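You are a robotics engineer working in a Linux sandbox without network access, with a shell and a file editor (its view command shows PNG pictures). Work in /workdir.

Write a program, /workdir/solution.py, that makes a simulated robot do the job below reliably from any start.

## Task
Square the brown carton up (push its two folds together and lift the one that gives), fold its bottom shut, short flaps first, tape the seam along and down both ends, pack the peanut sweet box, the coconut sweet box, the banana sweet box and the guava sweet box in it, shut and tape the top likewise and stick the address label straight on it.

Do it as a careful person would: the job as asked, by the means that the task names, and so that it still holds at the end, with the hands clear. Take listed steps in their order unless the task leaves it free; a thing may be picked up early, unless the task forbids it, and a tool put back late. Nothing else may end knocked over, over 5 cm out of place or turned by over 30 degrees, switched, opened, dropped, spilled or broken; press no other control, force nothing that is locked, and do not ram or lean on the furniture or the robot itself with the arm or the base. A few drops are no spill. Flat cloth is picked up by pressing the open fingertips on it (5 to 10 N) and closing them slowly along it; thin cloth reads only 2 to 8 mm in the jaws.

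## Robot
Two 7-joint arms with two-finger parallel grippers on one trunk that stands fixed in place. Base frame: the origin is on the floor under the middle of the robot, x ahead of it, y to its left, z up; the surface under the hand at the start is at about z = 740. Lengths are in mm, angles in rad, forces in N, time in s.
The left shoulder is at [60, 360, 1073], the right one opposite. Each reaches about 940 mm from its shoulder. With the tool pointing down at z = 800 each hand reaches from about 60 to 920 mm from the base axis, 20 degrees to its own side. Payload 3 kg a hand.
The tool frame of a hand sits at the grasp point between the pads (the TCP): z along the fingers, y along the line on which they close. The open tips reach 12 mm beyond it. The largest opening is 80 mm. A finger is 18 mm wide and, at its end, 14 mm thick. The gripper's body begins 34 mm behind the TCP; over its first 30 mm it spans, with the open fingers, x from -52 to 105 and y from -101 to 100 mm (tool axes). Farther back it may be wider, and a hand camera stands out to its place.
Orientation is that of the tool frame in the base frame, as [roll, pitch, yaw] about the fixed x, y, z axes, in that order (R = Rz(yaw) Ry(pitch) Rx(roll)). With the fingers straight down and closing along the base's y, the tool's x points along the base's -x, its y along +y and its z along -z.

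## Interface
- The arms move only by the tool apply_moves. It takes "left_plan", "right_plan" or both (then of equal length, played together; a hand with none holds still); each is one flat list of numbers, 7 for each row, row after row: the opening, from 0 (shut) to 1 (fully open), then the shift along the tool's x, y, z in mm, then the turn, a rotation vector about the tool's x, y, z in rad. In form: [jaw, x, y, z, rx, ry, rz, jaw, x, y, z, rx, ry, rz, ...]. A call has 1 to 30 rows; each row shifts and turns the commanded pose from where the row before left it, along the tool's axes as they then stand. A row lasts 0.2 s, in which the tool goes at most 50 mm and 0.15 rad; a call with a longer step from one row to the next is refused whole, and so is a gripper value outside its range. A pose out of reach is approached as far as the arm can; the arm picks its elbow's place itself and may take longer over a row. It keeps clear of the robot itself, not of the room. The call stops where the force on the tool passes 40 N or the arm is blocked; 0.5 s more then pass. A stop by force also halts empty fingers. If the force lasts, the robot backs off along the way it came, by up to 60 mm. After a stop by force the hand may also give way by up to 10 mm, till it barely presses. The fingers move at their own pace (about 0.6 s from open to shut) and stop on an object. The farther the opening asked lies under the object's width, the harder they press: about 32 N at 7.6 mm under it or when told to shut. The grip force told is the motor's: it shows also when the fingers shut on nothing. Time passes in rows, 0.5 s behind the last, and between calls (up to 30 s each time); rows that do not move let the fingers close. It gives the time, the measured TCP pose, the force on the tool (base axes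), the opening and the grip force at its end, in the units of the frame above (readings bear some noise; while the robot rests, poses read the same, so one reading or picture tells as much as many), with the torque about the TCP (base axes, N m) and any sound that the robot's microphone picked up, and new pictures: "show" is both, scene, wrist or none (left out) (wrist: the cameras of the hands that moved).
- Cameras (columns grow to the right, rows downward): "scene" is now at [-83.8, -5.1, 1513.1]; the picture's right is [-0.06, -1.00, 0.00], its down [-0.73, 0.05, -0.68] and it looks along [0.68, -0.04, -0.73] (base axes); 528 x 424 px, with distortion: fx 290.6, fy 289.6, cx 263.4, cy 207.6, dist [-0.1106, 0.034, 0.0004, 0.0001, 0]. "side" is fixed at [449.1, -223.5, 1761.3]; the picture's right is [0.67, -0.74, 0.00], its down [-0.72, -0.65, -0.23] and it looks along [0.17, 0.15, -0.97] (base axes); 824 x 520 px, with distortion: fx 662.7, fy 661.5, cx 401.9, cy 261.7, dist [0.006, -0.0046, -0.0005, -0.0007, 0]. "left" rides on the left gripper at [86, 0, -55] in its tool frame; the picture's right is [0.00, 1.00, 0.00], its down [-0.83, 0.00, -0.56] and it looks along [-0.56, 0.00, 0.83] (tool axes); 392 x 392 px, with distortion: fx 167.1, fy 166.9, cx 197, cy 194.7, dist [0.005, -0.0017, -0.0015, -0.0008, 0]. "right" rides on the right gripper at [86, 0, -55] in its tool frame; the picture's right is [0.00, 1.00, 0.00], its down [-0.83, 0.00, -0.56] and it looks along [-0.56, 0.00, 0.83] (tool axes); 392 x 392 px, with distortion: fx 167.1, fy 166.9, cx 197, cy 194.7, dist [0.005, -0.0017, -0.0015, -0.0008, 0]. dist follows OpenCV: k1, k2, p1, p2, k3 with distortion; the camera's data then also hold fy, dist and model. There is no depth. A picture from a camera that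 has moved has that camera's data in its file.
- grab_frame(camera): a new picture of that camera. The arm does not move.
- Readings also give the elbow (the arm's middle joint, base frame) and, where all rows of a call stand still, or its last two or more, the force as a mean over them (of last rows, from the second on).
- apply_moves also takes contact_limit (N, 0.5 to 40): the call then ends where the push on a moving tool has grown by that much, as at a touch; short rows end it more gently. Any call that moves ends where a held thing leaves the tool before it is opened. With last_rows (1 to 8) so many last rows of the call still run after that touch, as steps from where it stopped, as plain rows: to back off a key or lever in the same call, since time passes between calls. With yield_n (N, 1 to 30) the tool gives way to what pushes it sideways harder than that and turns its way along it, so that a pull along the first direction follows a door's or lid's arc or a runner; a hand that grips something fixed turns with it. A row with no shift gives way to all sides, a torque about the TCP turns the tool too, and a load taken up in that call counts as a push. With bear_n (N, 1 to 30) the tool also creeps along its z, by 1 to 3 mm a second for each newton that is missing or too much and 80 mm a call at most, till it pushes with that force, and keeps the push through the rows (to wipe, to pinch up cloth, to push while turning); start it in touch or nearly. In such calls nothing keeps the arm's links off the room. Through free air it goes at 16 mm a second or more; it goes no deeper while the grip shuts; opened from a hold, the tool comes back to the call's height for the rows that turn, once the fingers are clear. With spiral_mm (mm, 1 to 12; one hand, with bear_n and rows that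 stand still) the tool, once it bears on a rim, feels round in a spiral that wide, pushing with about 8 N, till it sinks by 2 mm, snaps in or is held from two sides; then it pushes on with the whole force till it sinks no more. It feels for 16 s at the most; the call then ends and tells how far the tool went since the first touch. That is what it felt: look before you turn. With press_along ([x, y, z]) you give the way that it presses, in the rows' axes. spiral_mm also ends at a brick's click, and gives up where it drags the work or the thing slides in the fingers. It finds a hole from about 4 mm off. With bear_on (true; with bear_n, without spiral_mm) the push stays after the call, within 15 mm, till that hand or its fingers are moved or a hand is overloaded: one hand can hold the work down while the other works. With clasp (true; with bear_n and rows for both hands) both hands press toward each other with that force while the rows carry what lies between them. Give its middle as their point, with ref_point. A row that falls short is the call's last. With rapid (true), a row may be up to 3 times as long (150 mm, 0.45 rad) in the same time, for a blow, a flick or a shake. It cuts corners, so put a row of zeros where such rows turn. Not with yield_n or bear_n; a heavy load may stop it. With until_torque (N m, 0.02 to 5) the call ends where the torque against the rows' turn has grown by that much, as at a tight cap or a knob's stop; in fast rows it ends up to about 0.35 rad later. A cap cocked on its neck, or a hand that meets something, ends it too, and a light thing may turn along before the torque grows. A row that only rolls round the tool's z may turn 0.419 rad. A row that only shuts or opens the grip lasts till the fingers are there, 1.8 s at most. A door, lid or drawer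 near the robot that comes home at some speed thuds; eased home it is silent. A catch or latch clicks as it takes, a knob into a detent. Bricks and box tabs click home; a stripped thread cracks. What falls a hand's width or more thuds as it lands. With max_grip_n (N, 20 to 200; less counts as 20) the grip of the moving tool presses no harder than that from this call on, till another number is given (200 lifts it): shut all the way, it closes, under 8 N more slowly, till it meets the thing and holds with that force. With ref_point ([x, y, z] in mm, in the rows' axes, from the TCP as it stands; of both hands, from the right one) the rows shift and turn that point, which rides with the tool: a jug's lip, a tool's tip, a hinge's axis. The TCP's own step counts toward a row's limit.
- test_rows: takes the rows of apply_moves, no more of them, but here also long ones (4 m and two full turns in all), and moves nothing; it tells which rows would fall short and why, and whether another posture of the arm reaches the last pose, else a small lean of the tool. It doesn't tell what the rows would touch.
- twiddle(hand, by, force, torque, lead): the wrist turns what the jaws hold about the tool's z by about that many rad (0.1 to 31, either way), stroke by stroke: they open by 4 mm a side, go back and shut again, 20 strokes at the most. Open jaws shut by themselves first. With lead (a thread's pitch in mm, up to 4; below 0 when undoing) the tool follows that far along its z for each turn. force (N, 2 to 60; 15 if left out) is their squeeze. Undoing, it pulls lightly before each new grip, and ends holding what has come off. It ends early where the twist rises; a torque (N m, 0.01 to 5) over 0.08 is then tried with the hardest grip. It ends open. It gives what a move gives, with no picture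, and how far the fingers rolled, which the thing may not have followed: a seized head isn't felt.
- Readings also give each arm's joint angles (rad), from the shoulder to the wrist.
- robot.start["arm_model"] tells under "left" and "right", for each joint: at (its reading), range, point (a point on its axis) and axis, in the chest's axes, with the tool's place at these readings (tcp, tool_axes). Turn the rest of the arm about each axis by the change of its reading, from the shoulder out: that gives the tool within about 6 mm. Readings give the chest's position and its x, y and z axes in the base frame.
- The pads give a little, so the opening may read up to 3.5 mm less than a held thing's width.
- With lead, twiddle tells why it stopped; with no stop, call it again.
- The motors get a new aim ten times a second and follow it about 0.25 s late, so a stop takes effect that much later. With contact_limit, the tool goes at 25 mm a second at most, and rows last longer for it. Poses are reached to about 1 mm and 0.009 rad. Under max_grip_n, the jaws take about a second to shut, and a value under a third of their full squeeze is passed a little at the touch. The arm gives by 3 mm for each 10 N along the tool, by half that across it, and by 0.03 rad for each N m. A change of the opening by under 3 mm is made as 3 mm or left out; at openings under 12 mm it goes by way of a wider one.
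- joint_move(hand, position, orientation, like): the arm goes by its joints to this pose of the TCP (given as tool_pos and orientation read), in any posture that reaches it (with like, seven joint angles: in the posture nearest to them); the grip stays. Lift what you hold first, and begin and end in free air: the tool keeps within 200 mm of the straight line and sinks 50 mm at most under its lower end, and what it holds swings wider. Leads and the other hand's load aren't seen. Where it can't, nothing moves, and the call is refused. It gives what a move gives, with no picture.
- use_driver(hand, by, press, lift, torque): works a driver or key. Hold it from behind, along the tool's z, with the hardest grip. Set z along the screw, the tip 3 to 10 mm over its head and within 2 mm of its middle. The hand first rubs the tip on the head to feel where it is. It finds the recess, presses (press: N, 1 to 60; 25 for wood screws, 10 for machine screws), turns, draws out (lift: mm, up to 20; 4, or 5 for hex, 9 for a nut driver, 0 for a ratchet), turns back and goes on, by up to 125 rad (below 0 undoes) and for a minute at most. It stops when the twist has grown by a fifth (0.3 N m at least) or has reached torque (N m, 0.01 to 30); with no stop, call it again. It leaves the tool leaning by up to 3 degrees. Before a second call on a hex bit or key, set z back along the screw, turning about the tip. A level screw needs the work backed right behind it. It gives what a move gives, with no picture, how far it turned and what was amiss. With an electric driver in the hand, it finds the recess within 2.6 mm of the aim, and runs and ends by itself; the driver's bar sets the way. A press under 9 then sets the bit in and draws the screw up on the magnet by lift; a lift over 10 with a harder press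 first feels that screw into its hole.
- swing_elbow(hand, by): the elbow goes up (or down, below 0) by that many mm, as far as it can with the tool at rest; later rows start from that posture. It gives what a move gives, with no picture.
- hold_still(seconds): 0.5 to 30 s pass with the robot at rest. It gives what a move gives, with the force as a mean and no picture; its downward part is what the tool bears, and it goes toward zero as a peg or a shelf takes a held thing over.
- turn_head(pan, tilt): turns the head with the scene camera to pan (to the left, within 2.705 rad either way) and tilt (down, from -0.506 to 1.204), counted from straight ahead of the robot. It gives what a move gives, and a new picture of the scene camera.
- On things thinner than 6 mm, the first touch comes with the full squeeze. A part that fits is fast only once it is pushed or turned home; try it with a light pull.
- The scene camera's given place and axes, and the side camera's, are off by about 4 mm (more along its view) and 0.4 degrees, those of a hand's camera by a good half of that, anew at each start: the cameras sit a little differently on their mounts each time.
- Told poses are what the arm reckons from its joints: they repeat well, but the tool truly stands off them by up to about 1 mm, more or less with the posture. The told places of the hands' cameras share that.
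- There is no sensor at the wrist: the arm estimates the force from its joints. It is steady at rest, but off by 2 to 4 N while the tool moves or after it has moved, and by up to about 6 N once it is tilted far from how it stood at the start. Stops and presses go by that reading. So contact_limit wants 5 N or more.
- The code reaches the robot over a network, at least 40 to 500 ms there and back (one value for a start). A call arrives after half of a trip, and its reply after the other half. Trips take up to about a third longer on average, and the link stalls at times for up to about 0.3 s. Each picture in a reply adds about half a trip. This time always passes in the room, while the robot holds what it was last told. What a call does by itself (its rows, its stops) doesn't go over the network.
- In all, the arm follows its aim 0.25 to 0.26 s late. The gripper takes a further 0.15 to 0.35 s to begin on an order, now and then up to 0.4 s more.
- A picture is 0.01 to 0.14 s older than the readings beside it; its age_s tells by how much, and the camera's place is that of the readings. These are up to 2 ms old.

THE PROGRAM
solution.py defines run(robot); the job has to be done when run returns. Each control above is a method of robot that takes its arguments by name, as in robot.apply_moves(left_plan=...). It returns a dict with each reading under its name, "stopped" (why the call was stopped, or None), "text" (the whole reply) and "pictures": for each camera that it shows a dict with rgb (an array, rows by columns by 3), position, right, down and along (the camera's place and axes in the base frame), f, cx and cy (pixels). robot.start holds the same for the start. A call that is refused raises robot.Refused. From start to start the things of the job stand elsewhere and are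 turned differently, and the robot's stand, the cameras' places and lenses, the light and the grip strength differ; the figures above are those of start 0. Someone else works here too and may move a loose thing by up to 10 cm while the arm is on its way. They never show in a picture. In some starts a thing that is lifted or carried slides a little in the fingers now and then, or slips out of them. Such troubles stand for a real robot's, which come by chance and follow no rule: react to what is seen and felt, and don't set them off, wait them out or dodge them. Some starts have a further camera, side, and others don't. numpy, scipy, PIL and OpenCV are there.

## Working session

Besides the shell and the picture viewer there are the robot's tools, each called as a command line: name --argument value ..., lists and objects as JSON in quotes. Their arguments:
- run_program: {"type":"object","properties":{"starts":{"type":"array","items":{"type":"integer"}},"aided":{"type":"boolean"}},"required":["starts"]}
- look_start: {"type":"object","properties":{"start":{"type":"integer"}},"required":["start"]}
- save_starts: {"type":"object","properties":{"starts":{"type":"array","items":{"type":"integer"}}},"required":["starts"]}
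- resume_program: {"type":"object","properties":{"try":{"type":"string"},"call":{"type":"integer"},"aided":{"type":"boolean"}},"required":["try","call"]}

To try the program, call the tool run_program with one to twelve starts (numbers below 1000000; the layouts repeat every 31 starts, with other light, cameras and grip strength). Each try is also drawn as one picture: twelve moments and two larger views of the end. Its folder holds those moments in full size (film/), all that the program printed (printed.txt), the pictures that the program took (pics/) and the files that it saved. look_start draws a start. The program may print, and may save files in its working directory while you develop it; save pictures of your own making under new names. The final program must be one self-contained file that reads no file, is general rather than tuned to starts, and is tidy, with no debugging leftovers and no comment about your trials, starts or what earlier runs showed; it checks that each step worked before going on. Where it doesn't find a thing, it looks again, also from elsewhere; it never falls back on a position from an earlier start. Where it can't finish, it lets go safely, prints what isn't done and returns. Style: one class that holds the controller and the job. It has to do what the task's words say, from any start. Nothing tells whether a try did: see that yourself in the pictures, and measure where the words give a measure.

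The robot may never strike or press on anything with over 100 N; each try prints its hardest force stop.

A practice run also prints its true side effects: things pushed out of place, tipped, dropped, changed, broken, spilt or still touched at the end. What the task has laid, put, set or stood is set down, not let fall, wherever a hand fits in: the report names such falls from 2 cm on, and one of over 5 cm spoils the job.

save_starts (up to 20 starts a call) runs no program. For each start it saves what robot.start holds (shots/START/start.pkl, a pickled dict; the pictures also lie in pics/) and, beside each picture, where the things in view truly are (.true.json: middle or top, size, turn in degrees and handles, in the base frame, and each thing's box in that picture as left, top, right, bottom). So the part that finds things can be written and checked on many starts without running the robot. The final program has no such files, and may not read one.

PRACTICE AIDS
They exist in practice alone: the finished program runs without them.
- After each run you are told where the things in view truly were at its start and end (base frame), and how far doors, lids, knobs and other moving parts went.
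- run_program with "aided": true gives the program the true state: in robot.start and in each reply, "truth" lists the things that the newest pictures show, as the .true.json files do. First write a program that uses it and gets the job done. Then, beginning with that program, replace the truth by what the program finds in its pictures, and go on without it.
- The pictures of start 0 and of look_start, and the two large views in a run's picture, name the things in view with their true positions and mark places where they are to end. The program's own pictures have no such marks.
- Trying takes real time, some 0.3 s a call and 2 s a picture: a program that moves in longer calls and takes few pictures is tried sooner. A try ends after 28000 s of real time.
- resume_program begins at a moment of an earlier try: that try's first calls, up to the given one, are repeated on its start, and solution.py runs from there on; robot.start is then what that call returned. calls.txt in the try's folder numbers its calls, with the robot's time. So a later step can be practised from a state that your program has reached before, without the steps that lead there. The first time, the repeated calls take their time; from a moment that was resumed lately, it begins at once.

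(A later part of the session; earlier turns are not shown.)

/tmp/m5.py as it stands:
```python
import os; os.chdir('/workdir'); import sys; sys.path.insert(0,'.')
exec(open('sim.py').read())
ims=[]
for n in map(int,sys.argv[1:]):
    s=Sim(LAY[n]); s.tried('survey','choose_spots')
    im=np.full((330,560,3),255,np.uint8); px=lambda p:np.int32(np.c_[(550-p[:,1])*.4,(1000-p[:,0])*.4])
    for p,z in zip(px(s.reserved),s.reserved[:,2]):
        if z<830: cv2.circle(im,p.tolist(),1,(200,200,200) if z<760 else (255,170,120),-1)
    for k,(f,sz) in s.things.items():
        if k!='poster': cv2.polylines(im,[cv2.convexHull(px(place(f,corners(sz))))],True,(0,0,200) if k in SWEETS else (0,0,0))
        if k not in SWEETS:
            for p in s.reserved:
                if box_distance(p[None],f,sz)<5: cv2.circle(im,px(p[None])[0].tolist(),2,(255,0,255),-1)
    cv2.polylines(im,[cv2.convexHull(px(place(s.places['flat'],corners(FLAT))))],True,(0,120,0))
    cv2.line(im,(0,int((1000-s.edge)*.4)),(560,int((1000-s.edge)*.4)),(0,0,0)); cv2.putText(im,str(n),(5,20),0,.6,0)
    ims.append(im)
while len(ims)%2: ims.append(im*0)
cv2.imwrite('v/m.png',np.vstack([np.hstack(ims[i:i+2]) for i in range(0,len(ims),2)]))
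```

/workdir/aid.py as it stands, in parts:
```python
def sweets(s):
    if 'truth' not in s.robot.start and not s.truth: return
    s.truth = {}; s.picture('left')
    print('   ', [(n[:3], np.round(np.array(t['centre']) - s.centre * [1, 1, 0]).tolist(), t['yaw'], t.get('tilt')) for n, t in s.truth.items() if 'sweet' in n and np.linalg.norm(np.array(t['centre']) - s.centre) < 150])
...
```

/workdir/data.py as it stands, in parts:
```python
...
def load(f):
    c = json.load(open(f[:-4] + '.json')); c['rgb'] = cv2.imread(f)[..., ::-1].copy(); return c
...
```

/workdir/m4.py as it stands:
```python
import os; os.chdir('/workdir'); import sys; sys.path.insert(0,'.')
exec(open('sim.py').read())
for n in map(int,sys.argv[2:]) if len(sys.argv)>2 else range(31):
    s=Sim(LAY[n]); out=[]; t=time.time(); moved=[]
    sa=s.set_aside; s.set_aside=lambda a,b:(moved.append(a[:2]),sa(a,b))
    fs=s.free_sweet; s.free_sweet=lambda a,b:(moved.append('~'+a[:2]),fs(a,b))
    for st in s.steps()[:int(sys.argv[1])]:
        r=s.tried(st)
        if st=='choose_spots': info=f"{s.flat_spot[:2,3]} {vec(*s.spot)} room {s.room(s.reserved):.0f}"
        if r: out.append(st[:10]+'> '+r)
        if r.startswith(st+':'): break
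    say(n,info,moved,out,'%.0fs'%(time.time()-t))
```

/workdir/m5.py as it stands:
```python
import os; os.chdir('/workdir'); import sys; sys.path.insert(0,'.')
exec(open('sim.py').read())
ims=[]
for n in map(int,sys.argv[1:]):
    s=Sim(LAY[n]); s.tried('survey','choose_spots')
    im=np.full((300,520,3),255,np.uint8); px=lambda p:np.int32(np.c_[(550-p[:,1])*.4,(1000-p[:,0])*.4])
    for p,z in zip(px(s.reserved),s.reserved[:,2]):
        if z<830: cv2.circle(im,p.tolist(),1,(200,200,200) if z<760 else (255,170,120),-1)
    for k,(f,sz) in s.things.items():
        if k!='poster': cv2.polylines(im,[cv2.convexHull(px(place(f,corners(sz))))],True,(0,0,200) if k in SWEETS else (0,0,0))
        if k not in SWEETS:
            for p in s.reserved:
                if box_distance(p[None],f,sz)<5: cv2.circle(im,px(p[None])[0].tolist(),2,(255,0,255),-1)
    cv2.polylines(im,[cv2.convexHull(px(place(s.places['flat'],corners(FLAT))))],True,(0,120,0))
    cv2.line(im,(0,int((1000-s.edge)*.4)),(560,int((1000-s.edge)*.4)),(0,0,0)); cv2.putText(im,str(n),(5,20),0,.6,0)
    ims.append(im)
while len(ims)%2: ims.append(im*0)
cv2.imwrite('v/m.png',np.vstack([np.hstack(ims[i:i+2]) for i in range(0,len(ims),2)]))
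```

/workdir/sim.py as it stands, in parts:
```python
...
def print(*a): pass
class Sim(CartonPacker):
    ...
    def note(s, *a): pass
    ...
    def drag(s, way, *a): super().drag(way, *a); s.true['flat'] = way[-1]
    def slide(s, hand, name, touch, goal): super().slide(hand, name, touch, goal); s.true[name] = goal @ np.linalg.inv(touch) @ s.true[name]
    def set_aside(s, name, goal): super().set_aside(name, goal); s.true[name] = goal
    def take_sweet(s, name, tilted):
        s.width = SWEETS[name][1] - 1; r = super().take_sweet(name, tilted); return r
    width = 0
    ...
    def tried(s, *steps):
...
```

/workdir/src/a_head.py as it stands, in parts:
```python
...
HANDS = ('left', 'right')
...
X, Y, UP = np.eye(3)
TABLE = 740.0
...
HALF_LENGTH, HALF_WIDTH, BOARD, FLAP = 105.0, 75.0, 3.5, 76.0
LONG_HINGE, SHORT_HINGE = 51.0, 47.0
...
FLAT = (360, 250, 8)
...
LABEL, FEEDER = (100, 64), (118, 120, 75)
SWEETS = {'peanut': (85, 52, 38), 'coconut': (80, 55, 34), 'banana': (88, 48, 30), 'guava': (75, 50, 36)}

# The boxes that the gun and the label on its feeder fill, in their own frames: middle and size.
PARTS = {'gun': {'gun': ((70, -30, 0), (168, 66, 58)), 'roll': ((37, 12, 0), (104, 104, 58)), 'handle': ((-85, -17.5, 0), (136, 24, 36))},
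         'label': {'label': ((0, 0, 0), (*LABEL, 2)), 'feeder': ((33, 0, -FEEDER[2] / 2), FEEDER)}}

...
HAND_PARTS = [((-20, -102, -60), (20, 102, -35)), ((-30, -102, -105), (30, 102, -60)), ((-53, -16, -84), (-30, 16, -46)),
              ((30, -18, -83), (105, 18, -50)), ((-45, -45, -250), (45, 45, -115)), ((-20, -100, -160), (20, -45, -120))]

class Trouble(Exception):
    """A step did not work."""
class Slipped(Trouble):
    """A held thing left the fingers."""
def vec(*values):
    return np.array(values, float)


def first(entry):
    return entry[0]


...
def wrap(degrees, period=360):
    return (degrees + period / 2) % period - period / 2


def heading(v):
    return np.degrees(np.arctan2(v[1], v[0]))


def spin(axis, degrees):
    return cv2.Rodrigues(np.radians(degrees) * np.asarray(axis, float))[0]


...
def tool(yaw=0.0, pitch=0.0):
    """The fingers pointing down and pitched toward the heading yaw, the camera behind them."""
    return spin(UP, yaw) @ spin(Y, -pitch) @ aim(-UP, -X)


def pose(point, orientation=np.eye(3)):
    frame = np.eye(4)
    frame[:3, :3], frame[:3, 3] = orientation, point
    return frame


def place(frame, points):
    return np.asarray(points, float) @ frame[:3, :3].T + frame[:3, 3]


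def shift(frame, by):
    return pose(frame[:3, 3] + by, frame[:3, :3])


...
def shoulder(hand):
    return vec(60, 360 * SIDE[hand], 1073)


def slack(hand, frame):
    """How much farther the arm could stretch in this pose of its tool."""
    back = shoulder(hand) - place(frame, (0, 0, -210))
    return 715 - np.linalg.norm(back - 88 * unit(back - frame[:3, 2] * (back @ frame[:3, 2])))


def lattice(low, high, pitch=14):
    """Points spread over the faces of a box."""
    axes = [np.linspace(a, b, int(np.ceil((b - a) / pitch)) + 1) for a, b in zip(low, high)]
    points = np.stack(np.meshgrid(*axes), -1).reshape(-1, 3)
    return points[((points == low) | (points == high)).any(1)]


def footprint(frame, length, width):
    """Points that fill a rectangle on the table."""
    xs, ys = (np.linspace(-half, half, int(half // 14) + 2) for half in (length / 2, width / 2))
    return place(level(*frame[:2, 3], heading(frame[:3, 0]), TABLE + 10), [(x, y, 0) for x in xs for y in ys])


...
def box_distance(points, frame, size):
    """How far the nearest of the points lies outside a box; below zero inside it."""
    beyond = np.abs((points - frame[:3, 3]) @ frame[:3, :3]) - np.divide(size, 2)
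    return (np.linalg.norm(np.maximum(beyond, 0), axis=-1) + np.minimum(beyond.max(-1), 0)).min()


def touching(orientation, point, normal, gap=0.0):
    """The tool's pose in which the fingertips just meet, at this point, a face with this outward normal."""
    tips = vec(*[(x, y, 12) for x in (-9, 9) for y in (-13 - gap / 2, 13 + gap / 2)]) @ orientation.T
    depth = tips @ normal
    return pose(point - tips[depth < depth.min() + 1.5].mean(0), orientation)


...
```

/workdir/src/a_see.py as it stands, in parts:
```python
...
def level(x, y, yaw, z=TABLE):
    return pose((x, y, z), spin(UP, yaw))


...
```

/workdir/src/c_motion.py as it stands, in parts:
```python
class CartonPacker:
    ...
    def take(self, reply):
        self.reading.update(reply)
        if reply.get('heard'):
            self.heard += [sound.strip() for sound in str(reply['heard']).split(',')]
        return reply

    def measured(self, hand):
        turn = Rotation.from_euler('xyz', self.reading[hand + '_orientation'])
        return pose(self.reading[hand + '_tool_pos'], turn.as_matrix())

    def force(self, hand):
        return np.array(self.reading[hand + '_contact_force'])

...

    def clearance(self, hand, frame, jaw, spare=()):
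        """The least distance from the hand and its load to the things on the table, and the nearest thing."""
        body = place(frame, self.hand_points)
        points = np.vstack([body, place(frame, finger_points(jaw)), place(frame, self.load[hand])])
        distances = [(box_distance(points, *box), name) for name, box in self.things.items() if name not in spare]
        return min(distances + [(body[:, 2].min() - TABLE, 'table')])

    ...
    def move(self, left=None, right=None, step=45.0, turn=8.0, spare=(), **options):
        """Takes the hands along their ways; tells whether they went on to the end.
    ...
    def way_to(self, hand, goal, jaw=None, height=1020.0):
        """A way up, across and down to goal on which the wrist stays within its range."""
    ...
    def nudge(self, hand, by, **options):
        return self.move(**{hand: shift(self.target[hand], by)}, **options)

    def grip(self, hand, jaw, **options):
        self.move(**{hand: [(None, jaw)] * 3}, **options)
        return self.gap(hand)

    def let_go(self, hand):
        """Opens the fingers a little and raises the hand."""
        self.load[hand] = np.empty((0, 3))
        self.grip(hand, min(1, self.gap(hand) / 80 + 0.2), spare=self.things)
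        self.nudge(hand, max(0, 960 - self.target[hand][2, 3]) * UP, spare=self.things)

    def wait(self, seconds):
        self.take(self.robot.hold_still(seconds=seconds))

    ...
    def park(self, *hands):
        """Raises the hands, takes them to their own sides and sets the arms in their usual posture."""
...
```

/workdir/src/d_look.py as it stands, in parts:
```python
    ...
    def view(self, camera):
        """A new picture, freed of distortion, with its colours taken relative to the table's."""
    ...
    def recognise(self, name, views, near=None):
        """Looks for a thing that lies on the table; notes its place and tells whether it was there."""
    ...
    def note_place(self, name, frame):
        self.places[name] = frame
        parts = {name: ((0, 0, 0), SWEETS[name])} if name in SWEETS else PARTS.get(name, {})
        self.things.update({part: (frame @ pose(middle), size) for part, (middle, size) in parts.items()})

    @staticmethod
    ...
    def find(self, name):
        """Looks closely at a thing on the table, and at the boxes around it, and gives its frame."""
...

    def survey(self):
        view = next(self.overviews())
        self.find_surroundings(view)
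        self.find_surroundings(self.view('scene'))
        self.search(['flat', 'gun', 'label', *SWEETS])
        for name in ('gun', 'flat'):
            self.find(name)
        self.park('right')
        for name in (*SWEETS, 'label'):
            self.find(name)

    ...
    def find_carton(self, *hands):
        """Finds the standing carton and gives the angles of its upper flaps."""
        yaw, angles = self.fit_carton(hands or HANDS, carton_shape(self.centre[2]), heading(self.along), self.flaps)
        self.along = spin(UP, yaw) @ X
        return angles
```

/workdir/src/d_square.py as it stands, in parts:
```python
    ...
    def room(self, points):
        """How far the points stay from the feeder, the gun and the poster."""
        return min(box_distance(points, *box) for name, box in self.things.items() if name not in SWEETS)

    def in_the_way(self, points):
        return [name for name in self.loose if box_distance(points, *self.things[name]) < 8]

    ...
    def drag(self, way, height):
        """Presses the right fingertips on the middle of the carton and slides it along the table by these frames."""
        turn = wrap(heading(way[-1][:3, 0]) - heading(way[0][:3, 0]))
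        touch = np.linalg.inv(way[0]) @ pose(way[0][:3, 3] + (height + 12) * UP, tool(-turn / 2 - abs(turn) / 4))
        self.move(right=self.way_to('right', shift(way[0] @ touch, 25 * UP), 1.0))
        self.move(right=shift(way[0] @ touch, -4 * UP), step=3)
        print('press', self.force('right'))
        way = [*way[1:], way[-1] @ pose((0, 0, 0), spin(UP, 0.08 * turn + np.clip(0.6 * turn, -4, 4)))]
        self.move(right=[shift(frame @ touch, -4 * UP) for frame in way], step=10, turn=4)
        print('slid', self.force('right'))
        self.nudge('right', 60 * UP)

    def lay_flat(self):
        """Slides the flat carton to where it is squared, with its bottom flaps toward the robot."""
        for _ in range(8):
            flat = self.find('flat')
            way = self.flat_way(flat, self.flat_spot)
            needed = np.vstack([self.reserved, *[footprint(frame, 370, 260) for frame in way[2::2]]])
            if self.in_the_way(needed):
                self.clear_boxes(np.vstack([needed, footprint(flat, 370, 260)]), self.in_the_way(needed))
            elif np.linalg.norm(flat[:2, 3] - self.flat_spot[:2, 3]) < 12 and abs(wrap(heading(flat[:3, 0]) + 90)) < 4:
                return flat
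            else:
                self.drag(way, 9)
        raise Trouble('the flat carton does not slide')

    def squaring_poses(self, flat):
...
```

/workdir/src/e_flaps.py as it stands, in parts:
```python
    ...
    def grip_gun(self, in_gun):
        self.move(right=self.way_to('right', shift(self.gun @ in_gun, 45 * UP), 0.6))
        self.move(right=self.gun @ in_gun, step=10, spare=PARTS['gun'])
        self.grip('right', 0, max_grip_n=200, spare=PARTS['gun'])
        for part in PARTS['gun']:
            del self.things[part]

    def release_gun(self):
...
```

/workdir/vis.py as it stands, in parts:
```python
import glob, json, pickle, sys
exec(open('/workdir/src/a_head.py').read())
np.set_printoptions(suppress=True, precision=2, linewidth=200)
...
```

```bash
cd /workdir; cat > src/g_pack.py <<'E'

    # ---------------------------------------------------------------- the sweet boxes

    def box_room(self, name, frame):
        """How far a box at this place stays from the other things and from the table's edges."""
        outline = place(frame, lattice(-vec(*SWEETS[name]) / 2, vec(*SWEETS[name]) / 2))
        edges = [frame[0, 3] - self.edge - 10, self.left_edge - frame[1, 3] - 15]
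        return min(edges + [box_distance(outline, *thing) for other, thing in self.things.items() if other != name])

    def grasp(self, name, box, tilted):
        """The best way to take a box by its long sides: the hand's clearance, its pose and its opening."""
        length, width, height = SWEETS[name]
        offset, tilt = (length / 2 - 10, 28) if tilted else (-7, 0)
        found = []
        for yaw in wrap(heading(box[:3, 0]) + vec(0, 180) + 45) - 45:
            grasp = pose(box[:3, 3] + spin(UP, yaw) @ vec(offset, 0, height / 2 + 1), tool(yaw, -tilt))
            for play in (22, 14) if -190 < yaw < 90 else ():
                jaw = (width + play) / 80
                room = min(self.clearance('left', shift(grasp, rise * UP), jaw, [name])[0] for rise in (0, 20, 45, 70, 100))
                room = min(room, slack('left', shift(grasp, 50 * UP)))
                found.append((min(room, 10) + play / 10 - abs(yaw + 60) / 100, room, grasp, jaw))
        return max(found, key=first)[1:]

    def free_sweet(self, name):
        """Presses the fingertips on a box that is hemmed in or far off and slides it to where it can be taken."""
        def ease(frame):
            return min(self.clearance('left', frame, 0.2, [name])[0] - 5, slack('left', frame), 10)

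        box = self.places[name]
        top, outward = box[:3, 3] + (SWEETS[name][2] / 2 - 3) * UP, heading(box[:3, 3] - shoulder('left'))
        touch = max((touching(tool(outward + turn, pitch), top - back * spin(UP, outward) @ X, UP, 16)
                     for back in (0, 14) for pitch in (0, 10) for turn in (0, -30, 30, -60, 60, -90, 90)), key=ease)
        least_room, least_ease = min(self.box_room(name, box) - 1, 10), min(ease(touch) - 1, 4)
        for by in (distance * spin(UP, direction) @ X for distance in range(20, 200, 20) for direction in range(0, 360, 20)):
            if self.grasp(name, shift(box, by), False)[0] > 12 and all(
                    self.box_room(name, shift(box, part * by)) > least_room and ease(shift(touch, part * by)) > least_ease
                    for part in np.linspace(0.1, 1, 10)):
                print('slide', by, ease(touch))
                self.move(left=self.way_to('left', shift(touch, 25 * UP), 0.2))
                self.move(left=touch, step=3, spare=[name])
                print('press', self.force('left'))
                self.move(left=shift(touch, by), step=8, spare=[name])
                self.nudge('left', 100 * UP, spare=[name])
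                return self.note_place(name, shift(box, by))
        raise Trouble(f'there is no room to take the {name} sweet box')

    def take_sweet(self, name, tilted):
        """Picks a box up with the left hand."""
        for _ in range(6):
            box = self.find(name)
            room, grasp, jaw = self.grasp(name, box, tilted)
            if room < 5:
                self.set_aside(name) if tilted else self.free_sweet(name)
                continue
            self.move(left=self.way_to('left', shift(grasp, 70 * UP), jaw), spare=[name])
            if not self.still_there(name, 'left'):
                continue
            self.move(left=grasp, step=8, spare=[name])
            gap = self.grip('left', 0, max_grip_n=20, spare=[name])
            print('gap', gap)
            if abs(gap + 1 - SWEETS[name][1]) > 4:
                raise Slipped(f'the {name} sweet box is not between the fingers')
            del self.things[name]
            return self.nudge('left', 110 * UP)
        raise Trouble(f'the {name} sweet box cannot be picked up')

    def free_place(self, name):
        """The nearest place that the carton does not need and from which a box can easily be taken again."""
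        now = self.places[name]
        places = [level(x, y, yaw, now[2, 3]) for x in np.arange(self.edge + 60, 850, 25)
                  for y in np.arange(-150, self.left_edge - 65, 25) for yaw in (0, -45, -90, -135)]
        places = [frame for frame in places if box_distance(self.needed, frame, SWEETS[name]) > 25]
        places.sort(key=lambda frame: np.linalg.norm(frame[:3, 3] - now[:3, 3]))
        for gap in (40, 25, 12):
            for frame in places:
                if self.box_room(name, frame) > gap and all(self.grasp(name, frame, tilted)[0] > min(gap, 14) for tilted in (False, True)):
                    return frame
        raise Trouble(f'there is no free place for the {name} sweet box')

    def set_aside(self, name):
        self.take_sweet(name, False)
        goal = self.free_place(name)
        _, down, jaw = self.grasp(name, goal, False)
        self.move(left=self.way_to('left', shift(down, 60 * UP), height=980 if 'carton' in self.things else 880))
        self.move(left=down, step=8)
        self.grip('left', jaw)
        self.nudge('left', 80 * UP)
        self.note_place(name, goal)

    def clear_boxes(self, names):
        """Sets the boxes aside that lie where the carton needs room, the one that is easiest to take first."""
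        self.park('right')
        while names:
            name = max(names, key=lambda name: self.grasp(name, self.places[name], False)[0])
            names.remove(name)
            self.persist(self.set_aside, name)
        self.park('left')

    def put_sweet(self, name, end, base):
        """Lowers the held box into the far (end 1) or near (end -1) half of the carton, onto the height base."""
        width, height = SWEETS[name][1:]
        on_floor = base < TABLE + 10
        orientation = tool(heading(end * self.along), 6 if on_floor else 0)

        def at(out, z):
            return pose(vec(*(self.centre + end * out * self.along)[:2], z), orientation)

        out, low = (55, TABLE + 61) if on_floor else (45, base + height - 4)
        self.move(left=self.way_to('left', at(40, 990)))
        self.move(left=[at(40, 930), at(40, 862), at(out, 838)], step=12, spare=PARTS['carton'])
        self.move(left=at(out, low), step=5, spare=PARTS['carton'])
        self.note('down'); print(self.measured('left')[:3, 3]); self.sweets()
        self.grip('left', (width + 12) / 80, spare=PARTS['carton'])
        self.move(left=[at(out, 838), at(40, 862)], step=15, spare=PARTS['carton'])
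        self.move(left=at(40, 1020), spare=PARTS['carton'])
        self.sweets()

    def pack_sweet(self, name, end, base):
        self.take_sweet(name, base < TABLE + 10)
        self.find_carton('right')
        self.note_place('carton', level(*self.centre[:2], heading(self.along)))
        self.put_sweet(name, end, base)

    def pack(self):
        """Stacks the boxes in two piles. The lower ones are held tilted, so that they reach down to the floor."""
        self.note_place('carton', level(*self.centre[:2], heading(self.along)))
        self.needed = footprint(self.places['carton'], 260, 300)
        levels = {1: TABLE + 2 * BOARD, -1: TABLE + 2 * BOARD}
        self.park('right')
        for name, end in zip(SWEETS, (1, -1, 1, -1)):
            self.persist(self.pack_sweet, name, end, levels[end])
            self.loose.remove(name)
            levels[end] += SWEETS[name][2]
        self.park('left')
        for part in PARTS['carton']:
            del self.things[part]
E
python3 - <<'E'
def sub(p, a, b, n=1):
    s=open(p).read(); assert s.count(a)>=1, (p,a); open(p,'w').write(s.replace(a,b) if n==0 else s.replace(a,b,n))
sub('src/a_head.py',"""'feeder': ((33, 0, -FEEDER[2] / 2), FEEDER)}}""","""'feeder': ((33, 0, -FEEDER[2] / 2), FEEDER)},
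         'carton': {'carton': ((0, 0, 90), (225, 165, 180)), 'flaps': ((0, 0, 135), (215, 275, 65))}}""")
sub('src/a_head.py',"# The boxes that the gun and the label on its feeder fill","# The boxes that the gun, the label on its feeder and the open carton fill")
sub('src/a_head.py',"((30, -18, -83), (105, 18, -50))","((30, -20, -83), (108, 20, -46))")
sub('src/c_motion.py','''    def wait(self''','''    def persist(self, action, *arguments):
        """Does something, and again when the thing has slipped from the fingers."""
        for _ in range(3):
            try:
                return action(*arguments)
            except Slipped as slip:
                print('SLIP', action.__name__, arguments, slip)
                for hand in HANDS:
                    self.let_go(hand)
        return action(*arguments)

    def wait(self''')
sub('src/d_look.py','''    def survey(self):''','''    def still_there(self, name, hand):
        """Tells from the hand that hovers over a thing whether it lies where it was last seen."""
        before = self.places[name]
        seen = self.recognise(name, [self.view(hand)], before[:3, 3])
        return seen and np.linalg.norm(self.places[name][:3, 3] - before[:3, 3]) < 6

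    def survey(self):''')
sub('src/d_square.py',"""            needed = np.vstack([self.reserved, *[footprint(frame, 370, 260) for frame in way[2::2]]])
            if self.in_the_way(needed):
                self.clear_boxes(np.vstack([needed, footprint(flat, 370, 260)]), self.in_the_way(needed))
""","""            swept = np.vstack([self.reserved, *[footprint(frame, 370, 260) for frame in way[2::2]]])
            self.needed = np.vstack([swept, footprint(flat, 370, 260)])
            if self.in_the_way(swept):
                self.clear_boxes(self.in_the_way(swept))
""")
sub('src/d_square.py',"box_distance(points, *self.things[name]) < 8","box_distance(points, self.places[name], SWEETS[name]) < 8")
s=open('sim.py').read()
s=s.replace("    def slide(s, hand, name, touch, goal): super().slide(hand, name, touch, goal); s.true[name] = goal @ np.linalg.inv(touch) @ s.true[name]\n    def set_aside(s, name, goal): super().set_aside(name, goal); s.true[name] = goal\n","    def note_place(s, name, frame):\n        super().note_place(name, frame)\n        if name in SWEETS: s.true[name] = frame\n")
s=s.replace("s.width = SWEETS[name][1] - 1; r = super().take_sweet(name, tilted); return r","s.width = SWEETS[name][1] - 1; return super().take_sweet(name, tilted)")
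open('sim.py','w').write(s)
s=open('m4.py').read()
s=s.replace("lambda a,b:(moved.append(a[:2]),sa(a,b))","lambda a:(moved.append(a[:2]),sa(a))").replace("lambda a,b:(moved.append('~'+a[:2]),fs(a,b))","lambda a:(moved.append('~'+a[:2]),fs(a))")
s=s.replace("        r=s.tried(st)\n","        r=s.tried(st)\n        if st=='stand_up':\n            s.centre, s.along, s.flaps = vec(*s.spot, TABLE + LONG_HINGE + FLAP), X, [0, 0, 0, 0]; s.robot=type(s.robot)(); s.take(s.robot.start); s.target={h:s.measured(h) for h in HANDS}; continue\n")
open('m4.py','w').write(s)
E
(python3 m4.py 16 $(seq 0 2 30) > /tmp/a.txt 2>&1 &  python3 m4.py 16 $(seq 1 2 29) > /tmp/b.txt 2>&1; wait); sort -n /tmp/a.txt /tmp/b.txt | cut -c1-260
```

```text
   IK left ['fold_long_flaps', 'tried', '<module>'] 0.026 [ 565. -168.  869.] [ 2.84 -1.54 -1.77  1.67 -1.4   0.77 -0.28]
   IK left ['fold_long_flaps', 'tried', '<module>'] 0.029 [ 567. -168.  869.] [ 2.84 -1.55 -1.77  1.66 -1.4   0.78 -0.28]
   IK left ['fold_long_flaps', 'tried', '<module>'] 0.029 [ 567. -168.  869.] [ 2.84 -1.55 -1.77  1.66 -1.4   0.78 -0.28]
   IK left ['fold_long_flaps', 'tried', '<module>'] 0.036 [ 565. -169.  859.] [ 2.84 -1.56 -1.78  1.66 -1.42  0.77 -0.28]
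   IK left ['fold_long_flaps', 'tried', '<module>'] 0.04 [ 567. -169.  859.] [ 2.84 -1.57 -1.77  1.65 -1.42  0.78 -0.28]
   IK left ['fold_long_flaps', 'tried', '<module>'] 0.04 [ 567. -169.  859.] [ 2.84 -1.57 -1.77  1.65 -1.42  0.78 -0.28]
   IK left ['grip', 'hold_seam', 'tape'] 0.343 [ 557. -135.  867.] [ 2.84 -1.55 -1.59  1.63 -1.73  1.53  1.47]
   IK left ['grip', 'hold_seam', 'tape'] 0.631 [ 507. -195.  867.] [ 2.84 -1.55 -1.59  1.63 -1.73  1.55  1.59]
   IK left ['grip', 'hold_seam', 'tape'] 0.634 [ 509. -195.  867.] [ 2.84 -1.55 -1.59  1.63 -1.73  1.55  1.59]
   IK left ['grip', 'hold_seam', 'tape'] 0.634 [ 509. -195.  867.] [ 2.84 -1.55 -1.59  1.63 -1.73  1.55  1.59]
   IK left ['grip', 'put_sweet', 'pack_sweet'] 0.536 [ 475. -180.  813.] [ 2.84 -1.66 -1.61  1.64 -1.66  1.54 -1.57]
   IK left ['grip', 'put_sweet', 'pack_sweet'] 0.546 [ 465. -180.  801.] [ 2.84 -1.68 -1.62  1.61 -1.58  1.53 -1.6 ]
   IK left ['grip', 'put_sweet', 'pack_sweet'] 0.713 [ 565. -180.  811.] [ 2.84 -1.65 -1.61  1.41 -1.64  1.52  1.39]
   IK left ['grip', 'put_sweet', 'pack_sweet'] 0.805 [ 460. -270.  813.] [ 1.05  1.71  0.1   0.12 -0.11  1.94 -2.18]
   IK left ['grip', 'take_label', 'tried'] 0.048 [ 784. -125.  824.] [ 0.76  1.71 -0.96  0.12 -0.01  1.15 -0.04]
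   IK left ['grip', 'take_sweet', 'take_sweet'] 1.981 [395. 109. 777.] [ 1.34  1.71  0.19  0.12 -1.22  2.77 -0.06]
   IK left ['hold_seam', 'tape', 'tried'] 0.344 [ 557. -135.  852.] [ 2.84 -1.59 -1.6   1.63 -1.76  1.53  1.47]
   IK left ['hold_seam', 'tape', 'tried'] 0.345 [ 557. -135.  921.] [ 2.84 -1.42 -1.59  1.62 -1.59  1.53  1.46]
   IK left ['hold_seam', 'tape', 'tried'] 0.361 [ 557. -135.  989.] [ 2.84 -1.21 -1.62  1.59 -1.38  1.49  1.42]
   IK left ['hold_seam', 'tape', 'tried'] 0.631 [ 507. -195.  852.] [ 2.84 -1.59 -1.6   1.63 -1.76  1.55  1.59]
   IK left ['hold_seam', 'tape', 'tried'] 0.633 [ 507. -195.  921.] [ 2.84 -1.41 -1.59  1.63 -1.59  1.55  1.58]
   IK left ['hold_seam', 'tape', 'tried'] 0.634 [ 509. -195.  852.] [ 2.84 -1.59 -1.6   1.63 -1.76  1.55  1.59]
   IK left ['hold_seam', 'tape', 'tried'] 0.634 [ 509. -195.  852.] [ 2.84 -1.59 -1.6   1.63 -1.76  1.55  1.59]
   IK left ['hold_seam', 'tape', 'tried'] 0.636 [ 509. -195.  921.] [ 2.84 -1.41 -1.59  1.62 -1.59  1.55  1.58]
   IK left ['hold_seam', 'tape', 'tried'] 0.636 [ 509. -195.  921.] [ 2.84 -1.41 -1.59  1.62 -1.59  1.55  1.58]
   IK left ['hold_seam', 'tape', 'tried'] 0.644 [ 507. -195.  989.] [ 2.84 -1.23 -1.6   1.59 -1.4   1.53  1.54]
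   IK left ['hold_seam', 'tape', 'tried'] 0.648 [ 509. -195.  989.] [ 2.84 -1.23 -1.6   1.59 -1.41  1.54  1.54]
   IK left ['hold_seam', 'tape', 'tried'] 0.648 [ 509. -195.  989.] [ 2.84 -1.23 -1.6   1.59 -1.41  1.54  1.54]
   IK left ['look_at', 'find', 'take_sweet'] 0.596 [ 480. -180. 1020.] [ 2.84 -1.18 -1.59  1.51 -1.07  1.59 -1.69]
   IK left ['look_at', 'find', 'take_sweet'] 0.745 [ 560. -180. 1020.] [ 2.84 -1.23 -1.59  1.35 -1.23  1.63  1.35]
   IK left ['look_at', 'find', 'take_sweet'] 1.873 [ 414.  100. 1036.] [ 1.07  1.71  0.14  0.12 -1.28  2.93 -0.92]
   IK left ['nudge', 'take_sweet', 'take_sweet'] 1.967 [395. 109. 787.] [ 1.33  1.71  0.18  0.12 -1.22  2.78 -0.07]
   IK left ['park', 'pack', 'tried'] 0.563 [ 480. -180. 1020.] [ 2.84 -1.16 -1.59  1.57 -1.16  1.56 -1.65]
   IK left ['park', 'pack', 'tried'] 1.944 [ 430.  340. 1060.] [-0.38  1.71 -0.09  0.12  1.49  3.02  1.17]
   IK left ['put_sweet', 'pack_sweet', 'persist'] 0.014 [ 545. -270. 1020.] [ 0.91  1.15  0.03  0.38 -0.03  1.61  0.92]
   IK left ['put_sweet', 'pack_sweet', 'persist'] 0.023 [ 586. -240. 1020.] [ 0.86  1.   -0.02  0.65  0.02  1.48  0.85]
   IK left ['put_sweet', 'pack_sweet', 'persist'] 0.536 [ 475. -180.  813.] [ 2.84 -1.66 -1.61  1.64 -1.66  1.54 -1.57]
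   IK left ['put_sweet', 'pack_sweet', 'persist'] 0.539 [ 480. -180.  862.] [ 2.84 -1.55 -1.6   1.64 -1.55  1.54 -1.58]
   IK left ['put_sweet', 'pack_sweet', 'persist'] 0.546 [ 465. -180.  801.] [ 2.84 -1.68 -1.62  1.61 -1.58  1.53 -1.6 ]
   IK left ['put_sweet', 'pack_sweet', 'persist'] 0.55 [ 480. -180.  978.] [ 2.84 -1.25 -1.59  1.6  -1.25  1.54 -1.62]
   IK left ['put_sweet', 'pack_sweet', 'persist'] 0.563 [ 480. -180. 1020.] [ 2.84 -1.14 -1.6   1.57 -1.14  1.55 -1.65]
   IK left ['put_sweet', 'pack_sweet', 'persist'] 0.563 [ 480. -180. 1020.] [ 2.84 -1.17 -1.57  1.57 -1.17  1.57 -1.64]
   IK left ['put_sweet', 'pack_sweet', 'persist'] 0.564 [ 480. -180.  862.] [ 2.84 -1.55 -1.6   1.59 -1.44  1.55 -1.63]
   IK left ['put_sweet', 'pack_sweet', 'persist'] 0.579 [ 480. -180.  978.] [ 2.84 -1.26 -1.6   1.55 -1.16  1.56 -1.66]
   IK left ['put_sweet', 'pack_sweet', 'persist'] 0.596 [ 480. -180. 1020.] [ 2.84 -1.17 -1.59  1.51 -1.07  1.59 -1.69]
   IK left ['put_sweet', 'pack_sweet', 'persist'] 0.596 [ 480. -180. 1020.] [ 2.84 -1.19 -1.58  1.51 -1.09  1.6  -1.68]
   IK left ['put_sweet', 'pack_sweet', 'persist'] 0.711 [ 565. -180.  820.] [ 2.84 -1.63 -1.61  1.41 -1.62  1.52  1.39]
   IK left ['put_sweet', 'pack_sweet', 'persist'] 0.713 [ 565. -180.  811.] [ 2.84 -1.65 -1.61  1.41 -1.64  1.51  1.39]
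   IK left ['put_sweet', 'pack_sweet', 'persist'] 0.719 [ 560. -180.  978.] [ 2.84 -1.3  -1.6   1.39 -1.3   1.59  1.37]
   IK left ['put_sweet', 'pack_sweet', 'persist'] 0.745 [ 560. -180. 1020.] [ 2.84 -1.22 -1.6   1.36 -1.22  1.62  1.35]
   IK left ['put_sweet', 'pack_sweet', 'persist'] 0.745 [ 560. -180. 1020.] [ 2.84 -1.24 -1.58  1.35 -1.24  1.64  1.36]
   IK left ['put_sweet', 'pack_sweet', 'persist'] 0.947 [ 460. -270.  833.] [ 1.1   1.71  0.19  0.12 -0.23  2.01 -2.23]
   IK left ['put_sweet', 'pack_sweet', 'persist'] 1.007 [ 465. -270.  862.] [ 1.02  1.71  0.03  0.12 -0.04  2.07 -2.16]
   IK left ['put_sweet', 'pack_sweet', 'persist'] 1.576 [ 465. -270. 1020.] [ 1.01  1.71  0.03  0.12 -0.04  2.44 -2.16]
   IK left ['put_sweet', 'pack_sweet', 'persist'] 1.612 [ 465. -270.  978.] [ 1.29  1.71  0.47  0.12 -0.7   2.31 -2.52]
   IK left ['put_sweet', 'pack_sweet', 'persist'] 1.911 [ 401.   77. 1020.] [ 1.23  1.71  0.18  0.12 -1.34  2.87 -0.48]
   IK left ['run_tape', 'tape', 'tried'] 0.343 [ 557. -135.  892.] [ 2.84 -1.5  -1.58  1.63 -1.67  1.54  1.47]
   IK left ['run_tape', 'tape', 'tried'] 0.631 [ 507. -195.  892.] [ 2.84 -1.5  -1.58  1.63 -1.67  1.56  1.59]
   IK left ['run_tape', 'tape', 'tried'] 0.633 [ 509. -195.  892.] [ 2.84 -1.5  -1.58  1.63 -1.67  1.56  1.58]
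   IK left ['run_tape', 'tape', 'tried'] 0.633 [ 509. -195.  892.] [ 2.84 -1.5  -1.58  1.63 -1.67  1.56  1.58]
   IK left ['take_label', 'tried', '<module>'] 0.01 [799. 132. 834.] [ 0.58  1.05 -0.51  1.63 -0.54 -0.56 -0.75]
   IK left ['take_label', 'tried', '<module>'] 0.011 [ 757. -140.  834.] [ 0.93  1.58 -0.75  0.4  -0.23  1.05  0.01]
   IK left ['take_label', 'tried', '<module>'] 0.048 [ 784. -125.  824.] [ 0.76  1.71 -0.96  0.12 -0.01  1.15 -0.04]
   IK left ['take_label', 'tried', '<module>'] 0.075 [ 780. -127.  827.] [ 0.95  1.62 -0.95  0.44 -0.    1.   -0.04]
   IK left ['take_sweet', 'take_sweet', 'pack_sweet'] 1.966 [395. 109. 847.] [ 1.33  1.71  0.19  0.12 -1.29  2.79 -0.13]
   IK left ['take_sweet', 'take_sweet', 'pack_sweet'] 1.984 [395. 109. 777.] [ 1.34  1.71  0.19  0.12 -1.22  2.77 -0.06]
   IK right ['carton_views', 'fit_carton', 'find_carton'] 1.958 [ 602. -255. 1141.] [-0.07  1.71  0.04  0.12  1.26  2.61 -0.09]
   IK right ['carton_views', 'fit_carton', 'find_carton'] 1.964 [ 602. -255. 1141.] [-0.22  1.71 -0.05  0.12  1.38  2.48 -0.06]
   IK right ['come', 'fold_long_flaps', 'tried'] 1.734 [ 673. -133. 1050.] [ 0.08  1.71 -0.2   0.12  0.79  2.63 -0.7 ]
   IK right ['fold_long_flaps', 'tried', '<module>'] 1.498 [673. -89. 962.] [-0.01  1.71 -0.14  0.12  1.09  2.2  -0.57]
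   IK right ['fold_long_flaps', 'tried', '<module>'] 1.519 [ 673. -131.  984.] [-0.08  1.71 -0.13  0.12  1.15  2.24 -0.59]
   IK right ['fold_long_flaps', 'tried', '<module>'] 1.641 [ 673. -117. 1054.] [-0.03  1.71 -0.12  0.12  1.17  2.29 -0.51]
   IK right ['fold_long_flaps', 'tried', '<module>'] 1.707 [ 673. -104.  974.] [ 0.01  1.71 -0.37  0.12  0.85  2.53 -0.63]
   IK right ['fold_long_flaps', 'tried', '<module>'] 1.757 [ 673. -104. 1052.] [ 0.15  1.71 -0.27  0.12  0.68  2.67 -0.72]
   IK right ['fold_long_flaps', 'tried', '<module>'] 1.912 [ 616. -225. 1125.] [-0.14  1.71 -0.07  0.12  1.26  2.56 -0.17]
   IK right ['fold_short_flaps', 'tried', '<module>'] 0.022 [797. -60. 988.] [ 0.38  1.19  0.03  0.38 -0.01  1.6  -2.75]
   IK right ['fold_short_flaps', 'tried', '<module>'] 0.029 [739. -60. 939.] [ 0.34  1.24  0.15  0.4  -0.02  1.82 -2.73]
   IK right ['fold_short_flaps', 'tried', '<module>'] 0.064 [811. -60. 988.] [ 0.38  1.46  0.02  0.12 -0.01  1.81 -2.76]
   IK right ['fold_short_flaps', 'tried', '<module>'] 0.259 [ 760.  -60. 1042.] [ 0.3   0.73  0.14  1.07 -0.01  1.55 -2.72]
   IK right ['fold_short_flaps', 'tried', '<module>'] 1.897 [ 703. -260. 1117.] [ 0.14  1.71 -0.02  0.12  0.06  2.87 -1.37]
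   IK right ['park', 'hold_seam', 'tape'] 1.992 [ 550. -316. 1117.] [-0.36  1.71 -0.06  0.12  1.42  2.63  0.25]
0 [ 566. -280.] [ 571. -195.] room 48 ['~ba'] ['pack> pack: the left hand would meet the feeder free_sweet:1179'] 5s
1 [ 635. -240.] [ 615. -135.] room 22 ['pe', 'ba', '~ba', 'co', '~co'] ['tape> l:grip:0.34 l:hold_seam:0.36 l:run_tape:0.34'] 8s
2 [ 604. -240.] [ 609. -150.] room 22 ['pe', '~pe', '~ba'] ['pack> pack: the left hand would meet the flaps free_sweet:1178'] 7s
3 [ 587. -320.] [ 587. -180.] room 45 ['pe', '~pe'] ['pack> pack: the left hand would meet the flaps free_sweet:1178'] 3s
4 [ 587. -160.] [ 567. -195.] room 23 ['~ba', '~gu'] ['fold_long_> l:fold_long_flaps:0.04', 'tape> l:grip:0.63 l:hold_seam:0.65 l:run_tape:0.63'] 6s
5 [ 531. -360.] [ 546. -240.] room 8 ['pe', '~pe'] ['pack> l:put_sweet:0.02'] 6s
6 [ 718. -180.] [673. -60.] room 34 ['ba', 'pe', 'co', '~ba'] ['fold_short> r:fold_short_flaps:1.90', 'fold_long_> r:carton_views:1.96 r:come:1.73 r:fold_long_flaps:1.91', 'tape> r:carton_views:1.96 r:park:1.99', 'pack> pack: there is no room to take the banan
7 [ 581. -280.] [ 565. -195.] room 23 ['pe'] [] 5s
8 [ 610. -300.] [ 615. -135.] room 55 ['pe', 'ba', '~ba', 'pe', '~pe', 'co', '~gu'] [] 9s
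9 [ 689. -180.] [654. -90.] room 25 ['ba', '~ba', 'pe', '~pe'] [] 7s
10 [ 583. -120.] [ 565. -195.] room 26 ['pe'] [] 6s
11 [ 612. -180.] [ 567. -195.] room 26 ['gu'] [] 6s
12 [ 612. -240.] [ 567. -195.] room 23 ['~ba'] [] 5s
13 [ 602. -300.] [ 557. -210.] room 34 ['pe', '~gu'] [] 6s
14 [ 635. -280.] [ 615. -150.] room 39 ['pe', 'ba', 'co', '~co'] [] 7s
15 [ 581. -340.] [ 531. -225.] room 56 ['pe', '~pe'] ['pack> pack: the left hand would meet the flaps free_sweet:1178'] 4s
16 [ 587. -320.] [ 567. -195.] room 26 ['pe', '~ba'] ['take_label> l:grip:0.05 l:take_label:0.07'] 6s
17 [ 658. -260.] [ 613. -150.] room 39 ['ba', 'pe', '~ba'] [] 7s
18 [ 606. -300.] [ 596. -165.] room 50 ['pe', '~pe', 'co', '~ba'] ['pack> pack: the left hand would meet the flaps free_sweet:1178'] 5s
19 [ 635. -280.] [ 600. -165.] room 23 ['pe', '~pe', '~ba'] ['pack> pack: the left hand would meet the feeder free_sweet:1179'] 5s
20 [ 612. -300.] [ 567. -195.] room 24 ['ba', 'pe', '~pe'] ['fold_long_> l:fold_long_flaps:0.04', 'tape> l:grip:0.63 l:hold_seam:0.65 l:run_tape:0.63'] 7s
21 [ 566. -280.] [ 535. -225.] room 20 ['ba', 'pe'] [] 6s
22 [ 581. -200.] [ 565. -195.] room 18 ['pe', '~gu'] ['pack> pack: there is no room to take the guava sweet box <lambda>:6'] 6s
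23 [ 656. -260.] [ 611. -150.] room 31 ['pe'] [] 5s
24 [ 440. -120.] [ 520. -180.] room 23 ['pe', 'ba'] ['square_up> r:look_at:0.21', 'pack> l:grip:0.71 l:look_at:0.74 l:park:0.56 l:put_sweet:0.74'] 12s
25 [ 585. -240.] [ 565. -195.] room 36 ['pe', '~pe'] ['fold_long_> l:fold_long_flaps:0.04', 'tape> l:grip:0.63 l:hold_seam:0.64 l:run_tape:0.63'] 7s
26 [ 440. -260.] [ 505. -270.] room 10 ['ba', 'pe'] ['pack> l:grip:1.98 l:look_at:1.87 l:nudge:1.97 l:park:1.94 l:put_sweet:1.91 l:take_sweet:1.98'] 8s
27 [ 637. -280.] [ 602. -150.] room 76 ['ba', 'pe', '~pe', '~gu'] [] 7s
28 [ 633. -120.] [ 613. -150.] room 22 ['pe'] [] 6s
29 [ 635. -200.] [ 635. -120.] room 56 ['pe', '~ba'] [] 5s
30 [ 508. -280.] [ 535. -225.] room 31 ['pe', '~pe'] ['pack> pack: there is no room to take the peanut sweet box <lambda>:6'] 7s
```

```bash
cd /workdir; python3 - <<'E'
def sub(p, a, b, n=1):
    s=open(p).read(); assert s.count(a)>=1, (p,a); open(p,'w').write(s.replace(a,b) if n==0 else s.replace(a,b,n))
sub('src/a_head.py',"""         'carton': {""","""         'flat': {'flat': ((0, 0, 4), FLAT)},
         'carton': {""")
sub('src/a_head.py',"the label on its feeder and the open carton fill","the label on its feeder and the carton fill")
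sub('src/a_head.py',"""'guava': (75, 50, 36)}
""","""'guava': (75, 50, 36)}
LOWER = ('peanut', 'coconut')
""")
sub('src/a_head.py','''def touching(''','''def parts_of(name, frame):
    """The boxes, as frame and size, that a thing fills at this place."""
    parts = {name: ((0, 0, 0), SWEETS[name])} if name in SWEETS else PARTS[name]
    return {part: (frame @ pose(middle), size) for part, (middle, size) in parts.items()}


def touching(''')
sub('src/d_look.py',"""        parts = {name: ((0, 0, 0), SWEETS[name])} if name in SWEETS else PARTS.get(name, {})
        self.things.update({part: (frame @ pose(middle), size) for part, (middle, size) in parts.items()})
""","""        self.things.update(parts_of(name, frame))

    def forget(self, name):
        \"\"\"Takes a thing that is being worked on off the list of those to keep clear of.\"\"\"
        for part in PARTS.get(name, [name]):
            self.things.pop(part, None)
""")
sub('src/c_motion.py',"def clearance(self, hand, frame, jaw, spare=()):","def clearance(self, hand, frame, jaw, spare=(), things=None):")
sub('src/c_motion.py',"for name, box in self.things.items() if name not in spare]","for name, box in (things or self.things).items() if name not in spare]")
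sub('src/e_flaps.py',"""        for part in PARTS['gun']:
            del self.things[part]
""","""        self.forget('gun')
""")
sub('src/g_pack.py',"""        for part in PARTS['carton']:
            del self.things[part]
""","""        self.forget('carton')
""")
sub('src/g_pack.py',"del self.things[name]","self.forget(name)")
sub('src/g_pack.py',"def grasp(self, name, box, tilted):","def grasp(self, name, box, tilted, things=None):")
sub('src/g_pack.py',"jaw, [name])[0] for rise","jaw, [name], things)[0] for rise")
sub('src/g_pack.py','''    def free_sweet(''','''    def later_room(self, name, box):
        """The clearance with which a box at this place can be taken once the open carton stands at its spot."""
        gone = ('flat', *list(SWEETS)[:list(SWEETS).index(name)])
        things = {other: thing for other, thing in self.things.items() if other not in gone}
        return self.grasp(name, box, name in LOWER, {**parts_of('carton', level(*self.spot, 0)), **things})[0]

    def free_sweet(''')
sub('src/g_pack.py',"all(self.grasp(name, frame, tilted)[0] > min(gap, 14) for tilted in (False, True)):","min(self.grasp(name, frame, False)[0], self.later_room(name, frame)) > gap / 2:")
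sub('src/g_pack.py',"for gap in (40, 25, 12):","for gap in (36, 24, 14):")
sub('src/g_pack.py',"self.take_sweet(name, base < TABLE + 10)","self.take_sweet(name, name in LOWER)")
sub('src/g_pack.py',"""        on_floor = base < TABLE + 10
""","")
sub('src/g_pack.py',"if on_floor","if name in LOWER",0)
sub('src/g_pack.py',"that lie where the carton needs room, the one","that are in the carton's way or would be hard to take later, the one")
sub('src/d_square.py',"if name not in SWEETS)","if name not in (*SWEETS, 'flat'))")
sub('src/d_square.py',"""            if self.in_the_way(swept):
                self.clear_boxes(self.in_the_way(swept))
""","""            awkward = [name for name in SWEETS if name in self.in_the_way(swept) or self.later_room(name, self.places[name]) < 5]
            if awkward:
                self.clear_boxes(awkward)
""")
sub('src/d_square.py',"""                return flat
""","""                self.forget('flat')
                return flat
""")
sub('src/d_square.py',"""        turn = wrap(heading(way[-1][:3, 0]) - heading(way[0][:3, 0]))
""","""        self.forget('flat')
        turn = wrap(heading(way[-1][:3, 0]) - heading(way[0][:3, 0]))
""")
sub('src/d_square.py',"""                self.drag(way, 9)
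""","""                self.drag(way, 9)
                self.note_place('flat', way[-1])
""")
E
cat > simall.sh <<'E'
#!/bin/bash
(python3 m4.py $1 $(seq 0 2 30) > /tmp/a.txt 2>&1 &  python3 m4.py $1 $(seq 1 2 29) > /tmp/b.txt 2>&1; wait); grep -hv "^ *IK" /tmp/a.txt /tmp/b.txt | sort -n | sed -E "s/'[a-z_]+> [lr]:[^']*',? ?//g; s/'//g" | cut -c1-200
E
chmod +x simall.sh; ./simall.sh 16
```

```text
0 [ 566. -280.] [ 571. -195.] room 48 [ba, gu, ~gu] [] 9s
1 [ 635. -240.] [ 615. -135.] room 22 [co, pe, ba, ~ba] [] 8s
2 [ 604. -240.] [ 609. -150.] room 22 [pe, ba] [] 7s
3 [ 587. -320.] [ 587. -180.] room 45 [pe, ba, ~ba] [] 9s
4 [ 587. -160.] [ 567. -195.] room 23 [ba, ~ba, gu, ~gu] [] 8s
5 [ 531. -360.] [ 546. -240.] room 8 [pe] [] 7s
6 [ 718. -180.] [673. -60.] room 34 [pe, co, ba] [square_up> square_up: there is no free place for the banana sweet box set_aside:1242] 4s
7 [ 581. -280.] [ 565. -195.] room 23 [pe] [] 6s
8 [ 610. -300.] [ 615. -135.] room 55 [co, pe, gu, ~gu, ba, ~ba] [] 9s
9 [ 689. -180.] [654. -90.] room 25 [pe, ba, ~ba] [] 7s
10 [ 583. -120.] [ 565. -195.] room 26 [pe] [] 6s
11 [ 612. -180.] [ 567. -195.] room 26 [gu] [] 6s
12 [ 612. -240.] [ 567. -195.] room 23 [ba] [] 6s
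13 [ 602. -300.] [ 557. -210.] room 34 [pe, gu, ~gu] [] 8s
14 [ 635. -280.] [ 615. -150.] room 39 [pe, co, ba] [] 8s
15 [ 581. -340.] [ 531. -225.] room 56 [pe, ba, ~ba] [] 8s
16 [ 587. -320.] [ 567. -195.] room 26 [pe, ba] [] 7s
17 [ 658. -260.] [ 613. -150.] room 39 [ba, pe] [] 7s
18 [ 606. -300.] [ 596. -165.] room 50 [ba, co, pe, ~pe] [] 8s
19 [ 635. -280.] [ 600. -165.] room 23 [pe, ba, ~ba] [] 9s
20 [ 612. -300.] [ 567. -195.] room 24 [ba, pe, ~pe] [] 8s
21 [ 566. -280.] [ 535. -225.] room 20 [pe, ba] [] 7s
22 [ 581. -200.] [ 565. -195.] room 18 [pe, gu, ~gu] [square_up> square_up: there is no room to take the guava sweet box <lambda>:6] 5s
23 [ 656. -260.] [ 611. -150.] room 31 [pe] [] 6s
24 [ 440. -120.] [ 520. -180.] room 23 [pe, ba] [] 10s
25 [ 585. -240.] [ 565. -195.] room 36 [pe] [] 7s
26 [ 440. -260.] [ 505. -270.] room 10 [pe, ba] [] 9s
27 [ 637. -280.] [ 602. -150.] room 76 [pe, ba, gu] [] 8s
28 [ 633. -120.] [ 613. -150.] room 22 [pe] [] 6s
29 [ 635. -200.] [ 635. -120.] room 56 [ba, pe] [] 6s
30 [ 508. -280.] [ 535. -225.] room 31 [pe, ~pe, ba, ~ba] [] 8s
```

```bash
cd /workdir; python3 m5.py 6 22; python3 - <<'E'
import pickle,glob
for d in sorted(glob.glob('runs/085*')+glob.glob('runs/08[0-4]*')):
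    try:
        c=pickle.load(open(d+'/ck.pkl','rb')); s=list(c.values())[-1][1]; print(d,s.get('edge'),s.get('left_edge'))
    except Exception as e: pass
L=pickle.load(open('layouts.pkl','rb'));print(L[6]);print(L[22])
E
```

```text
runs/083_start22 396 None
runs/084_start1 484.0 332.0
runs/084_start22 392.0 432.0
runs/084_start24 244.0 492.0
runs/084_start9 548.0 492.0
runs/085_start1 484.0 332.0
runs/085_start22 392.0 432.0
runs/085_start24 244.0 492.0
runs/085_start9 548.0 492.0
{'edge': np.float64(558.0), 'flat': (np.float64(737.176274578121), np.float64(-216.67076127786348), -108.0), 'feeder': (810.0, 278.0, -83.0), 'label': (np.float64(777.2459769958364), np.float64(273.9783116676301), 7.0), 'peanut': (636.0, 150.0, 90.0), 'coconut': (626.0, 294.0, 125.0), 'banana': (717.0, 56.0, -163.0), 'guava': (863.0, 96.0, 143.0), 'gun': (783.0, -542.0, -14.0), 'poster': np.float64(1158.0)}
{'edge': np.float64(396.0), 'flat': (np.float64(556.0), np.float64(-180.0), -90.0), 'feeder': (746.0, 110.0, -90.0), 'label': (np.float64(713.0), np.float64(110.0), 0.0), 'gun': (614.0, -566.0, 10.0), 'peanut': (448.0, 73.0, -55.0), 'coconut': (478.0, 246.0, -126.0), 'banana': (556.0, 143.0, -169.0), 'guava': (770.0, 1.0, 15.0), 'poster': np.float64(996.0)}
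```

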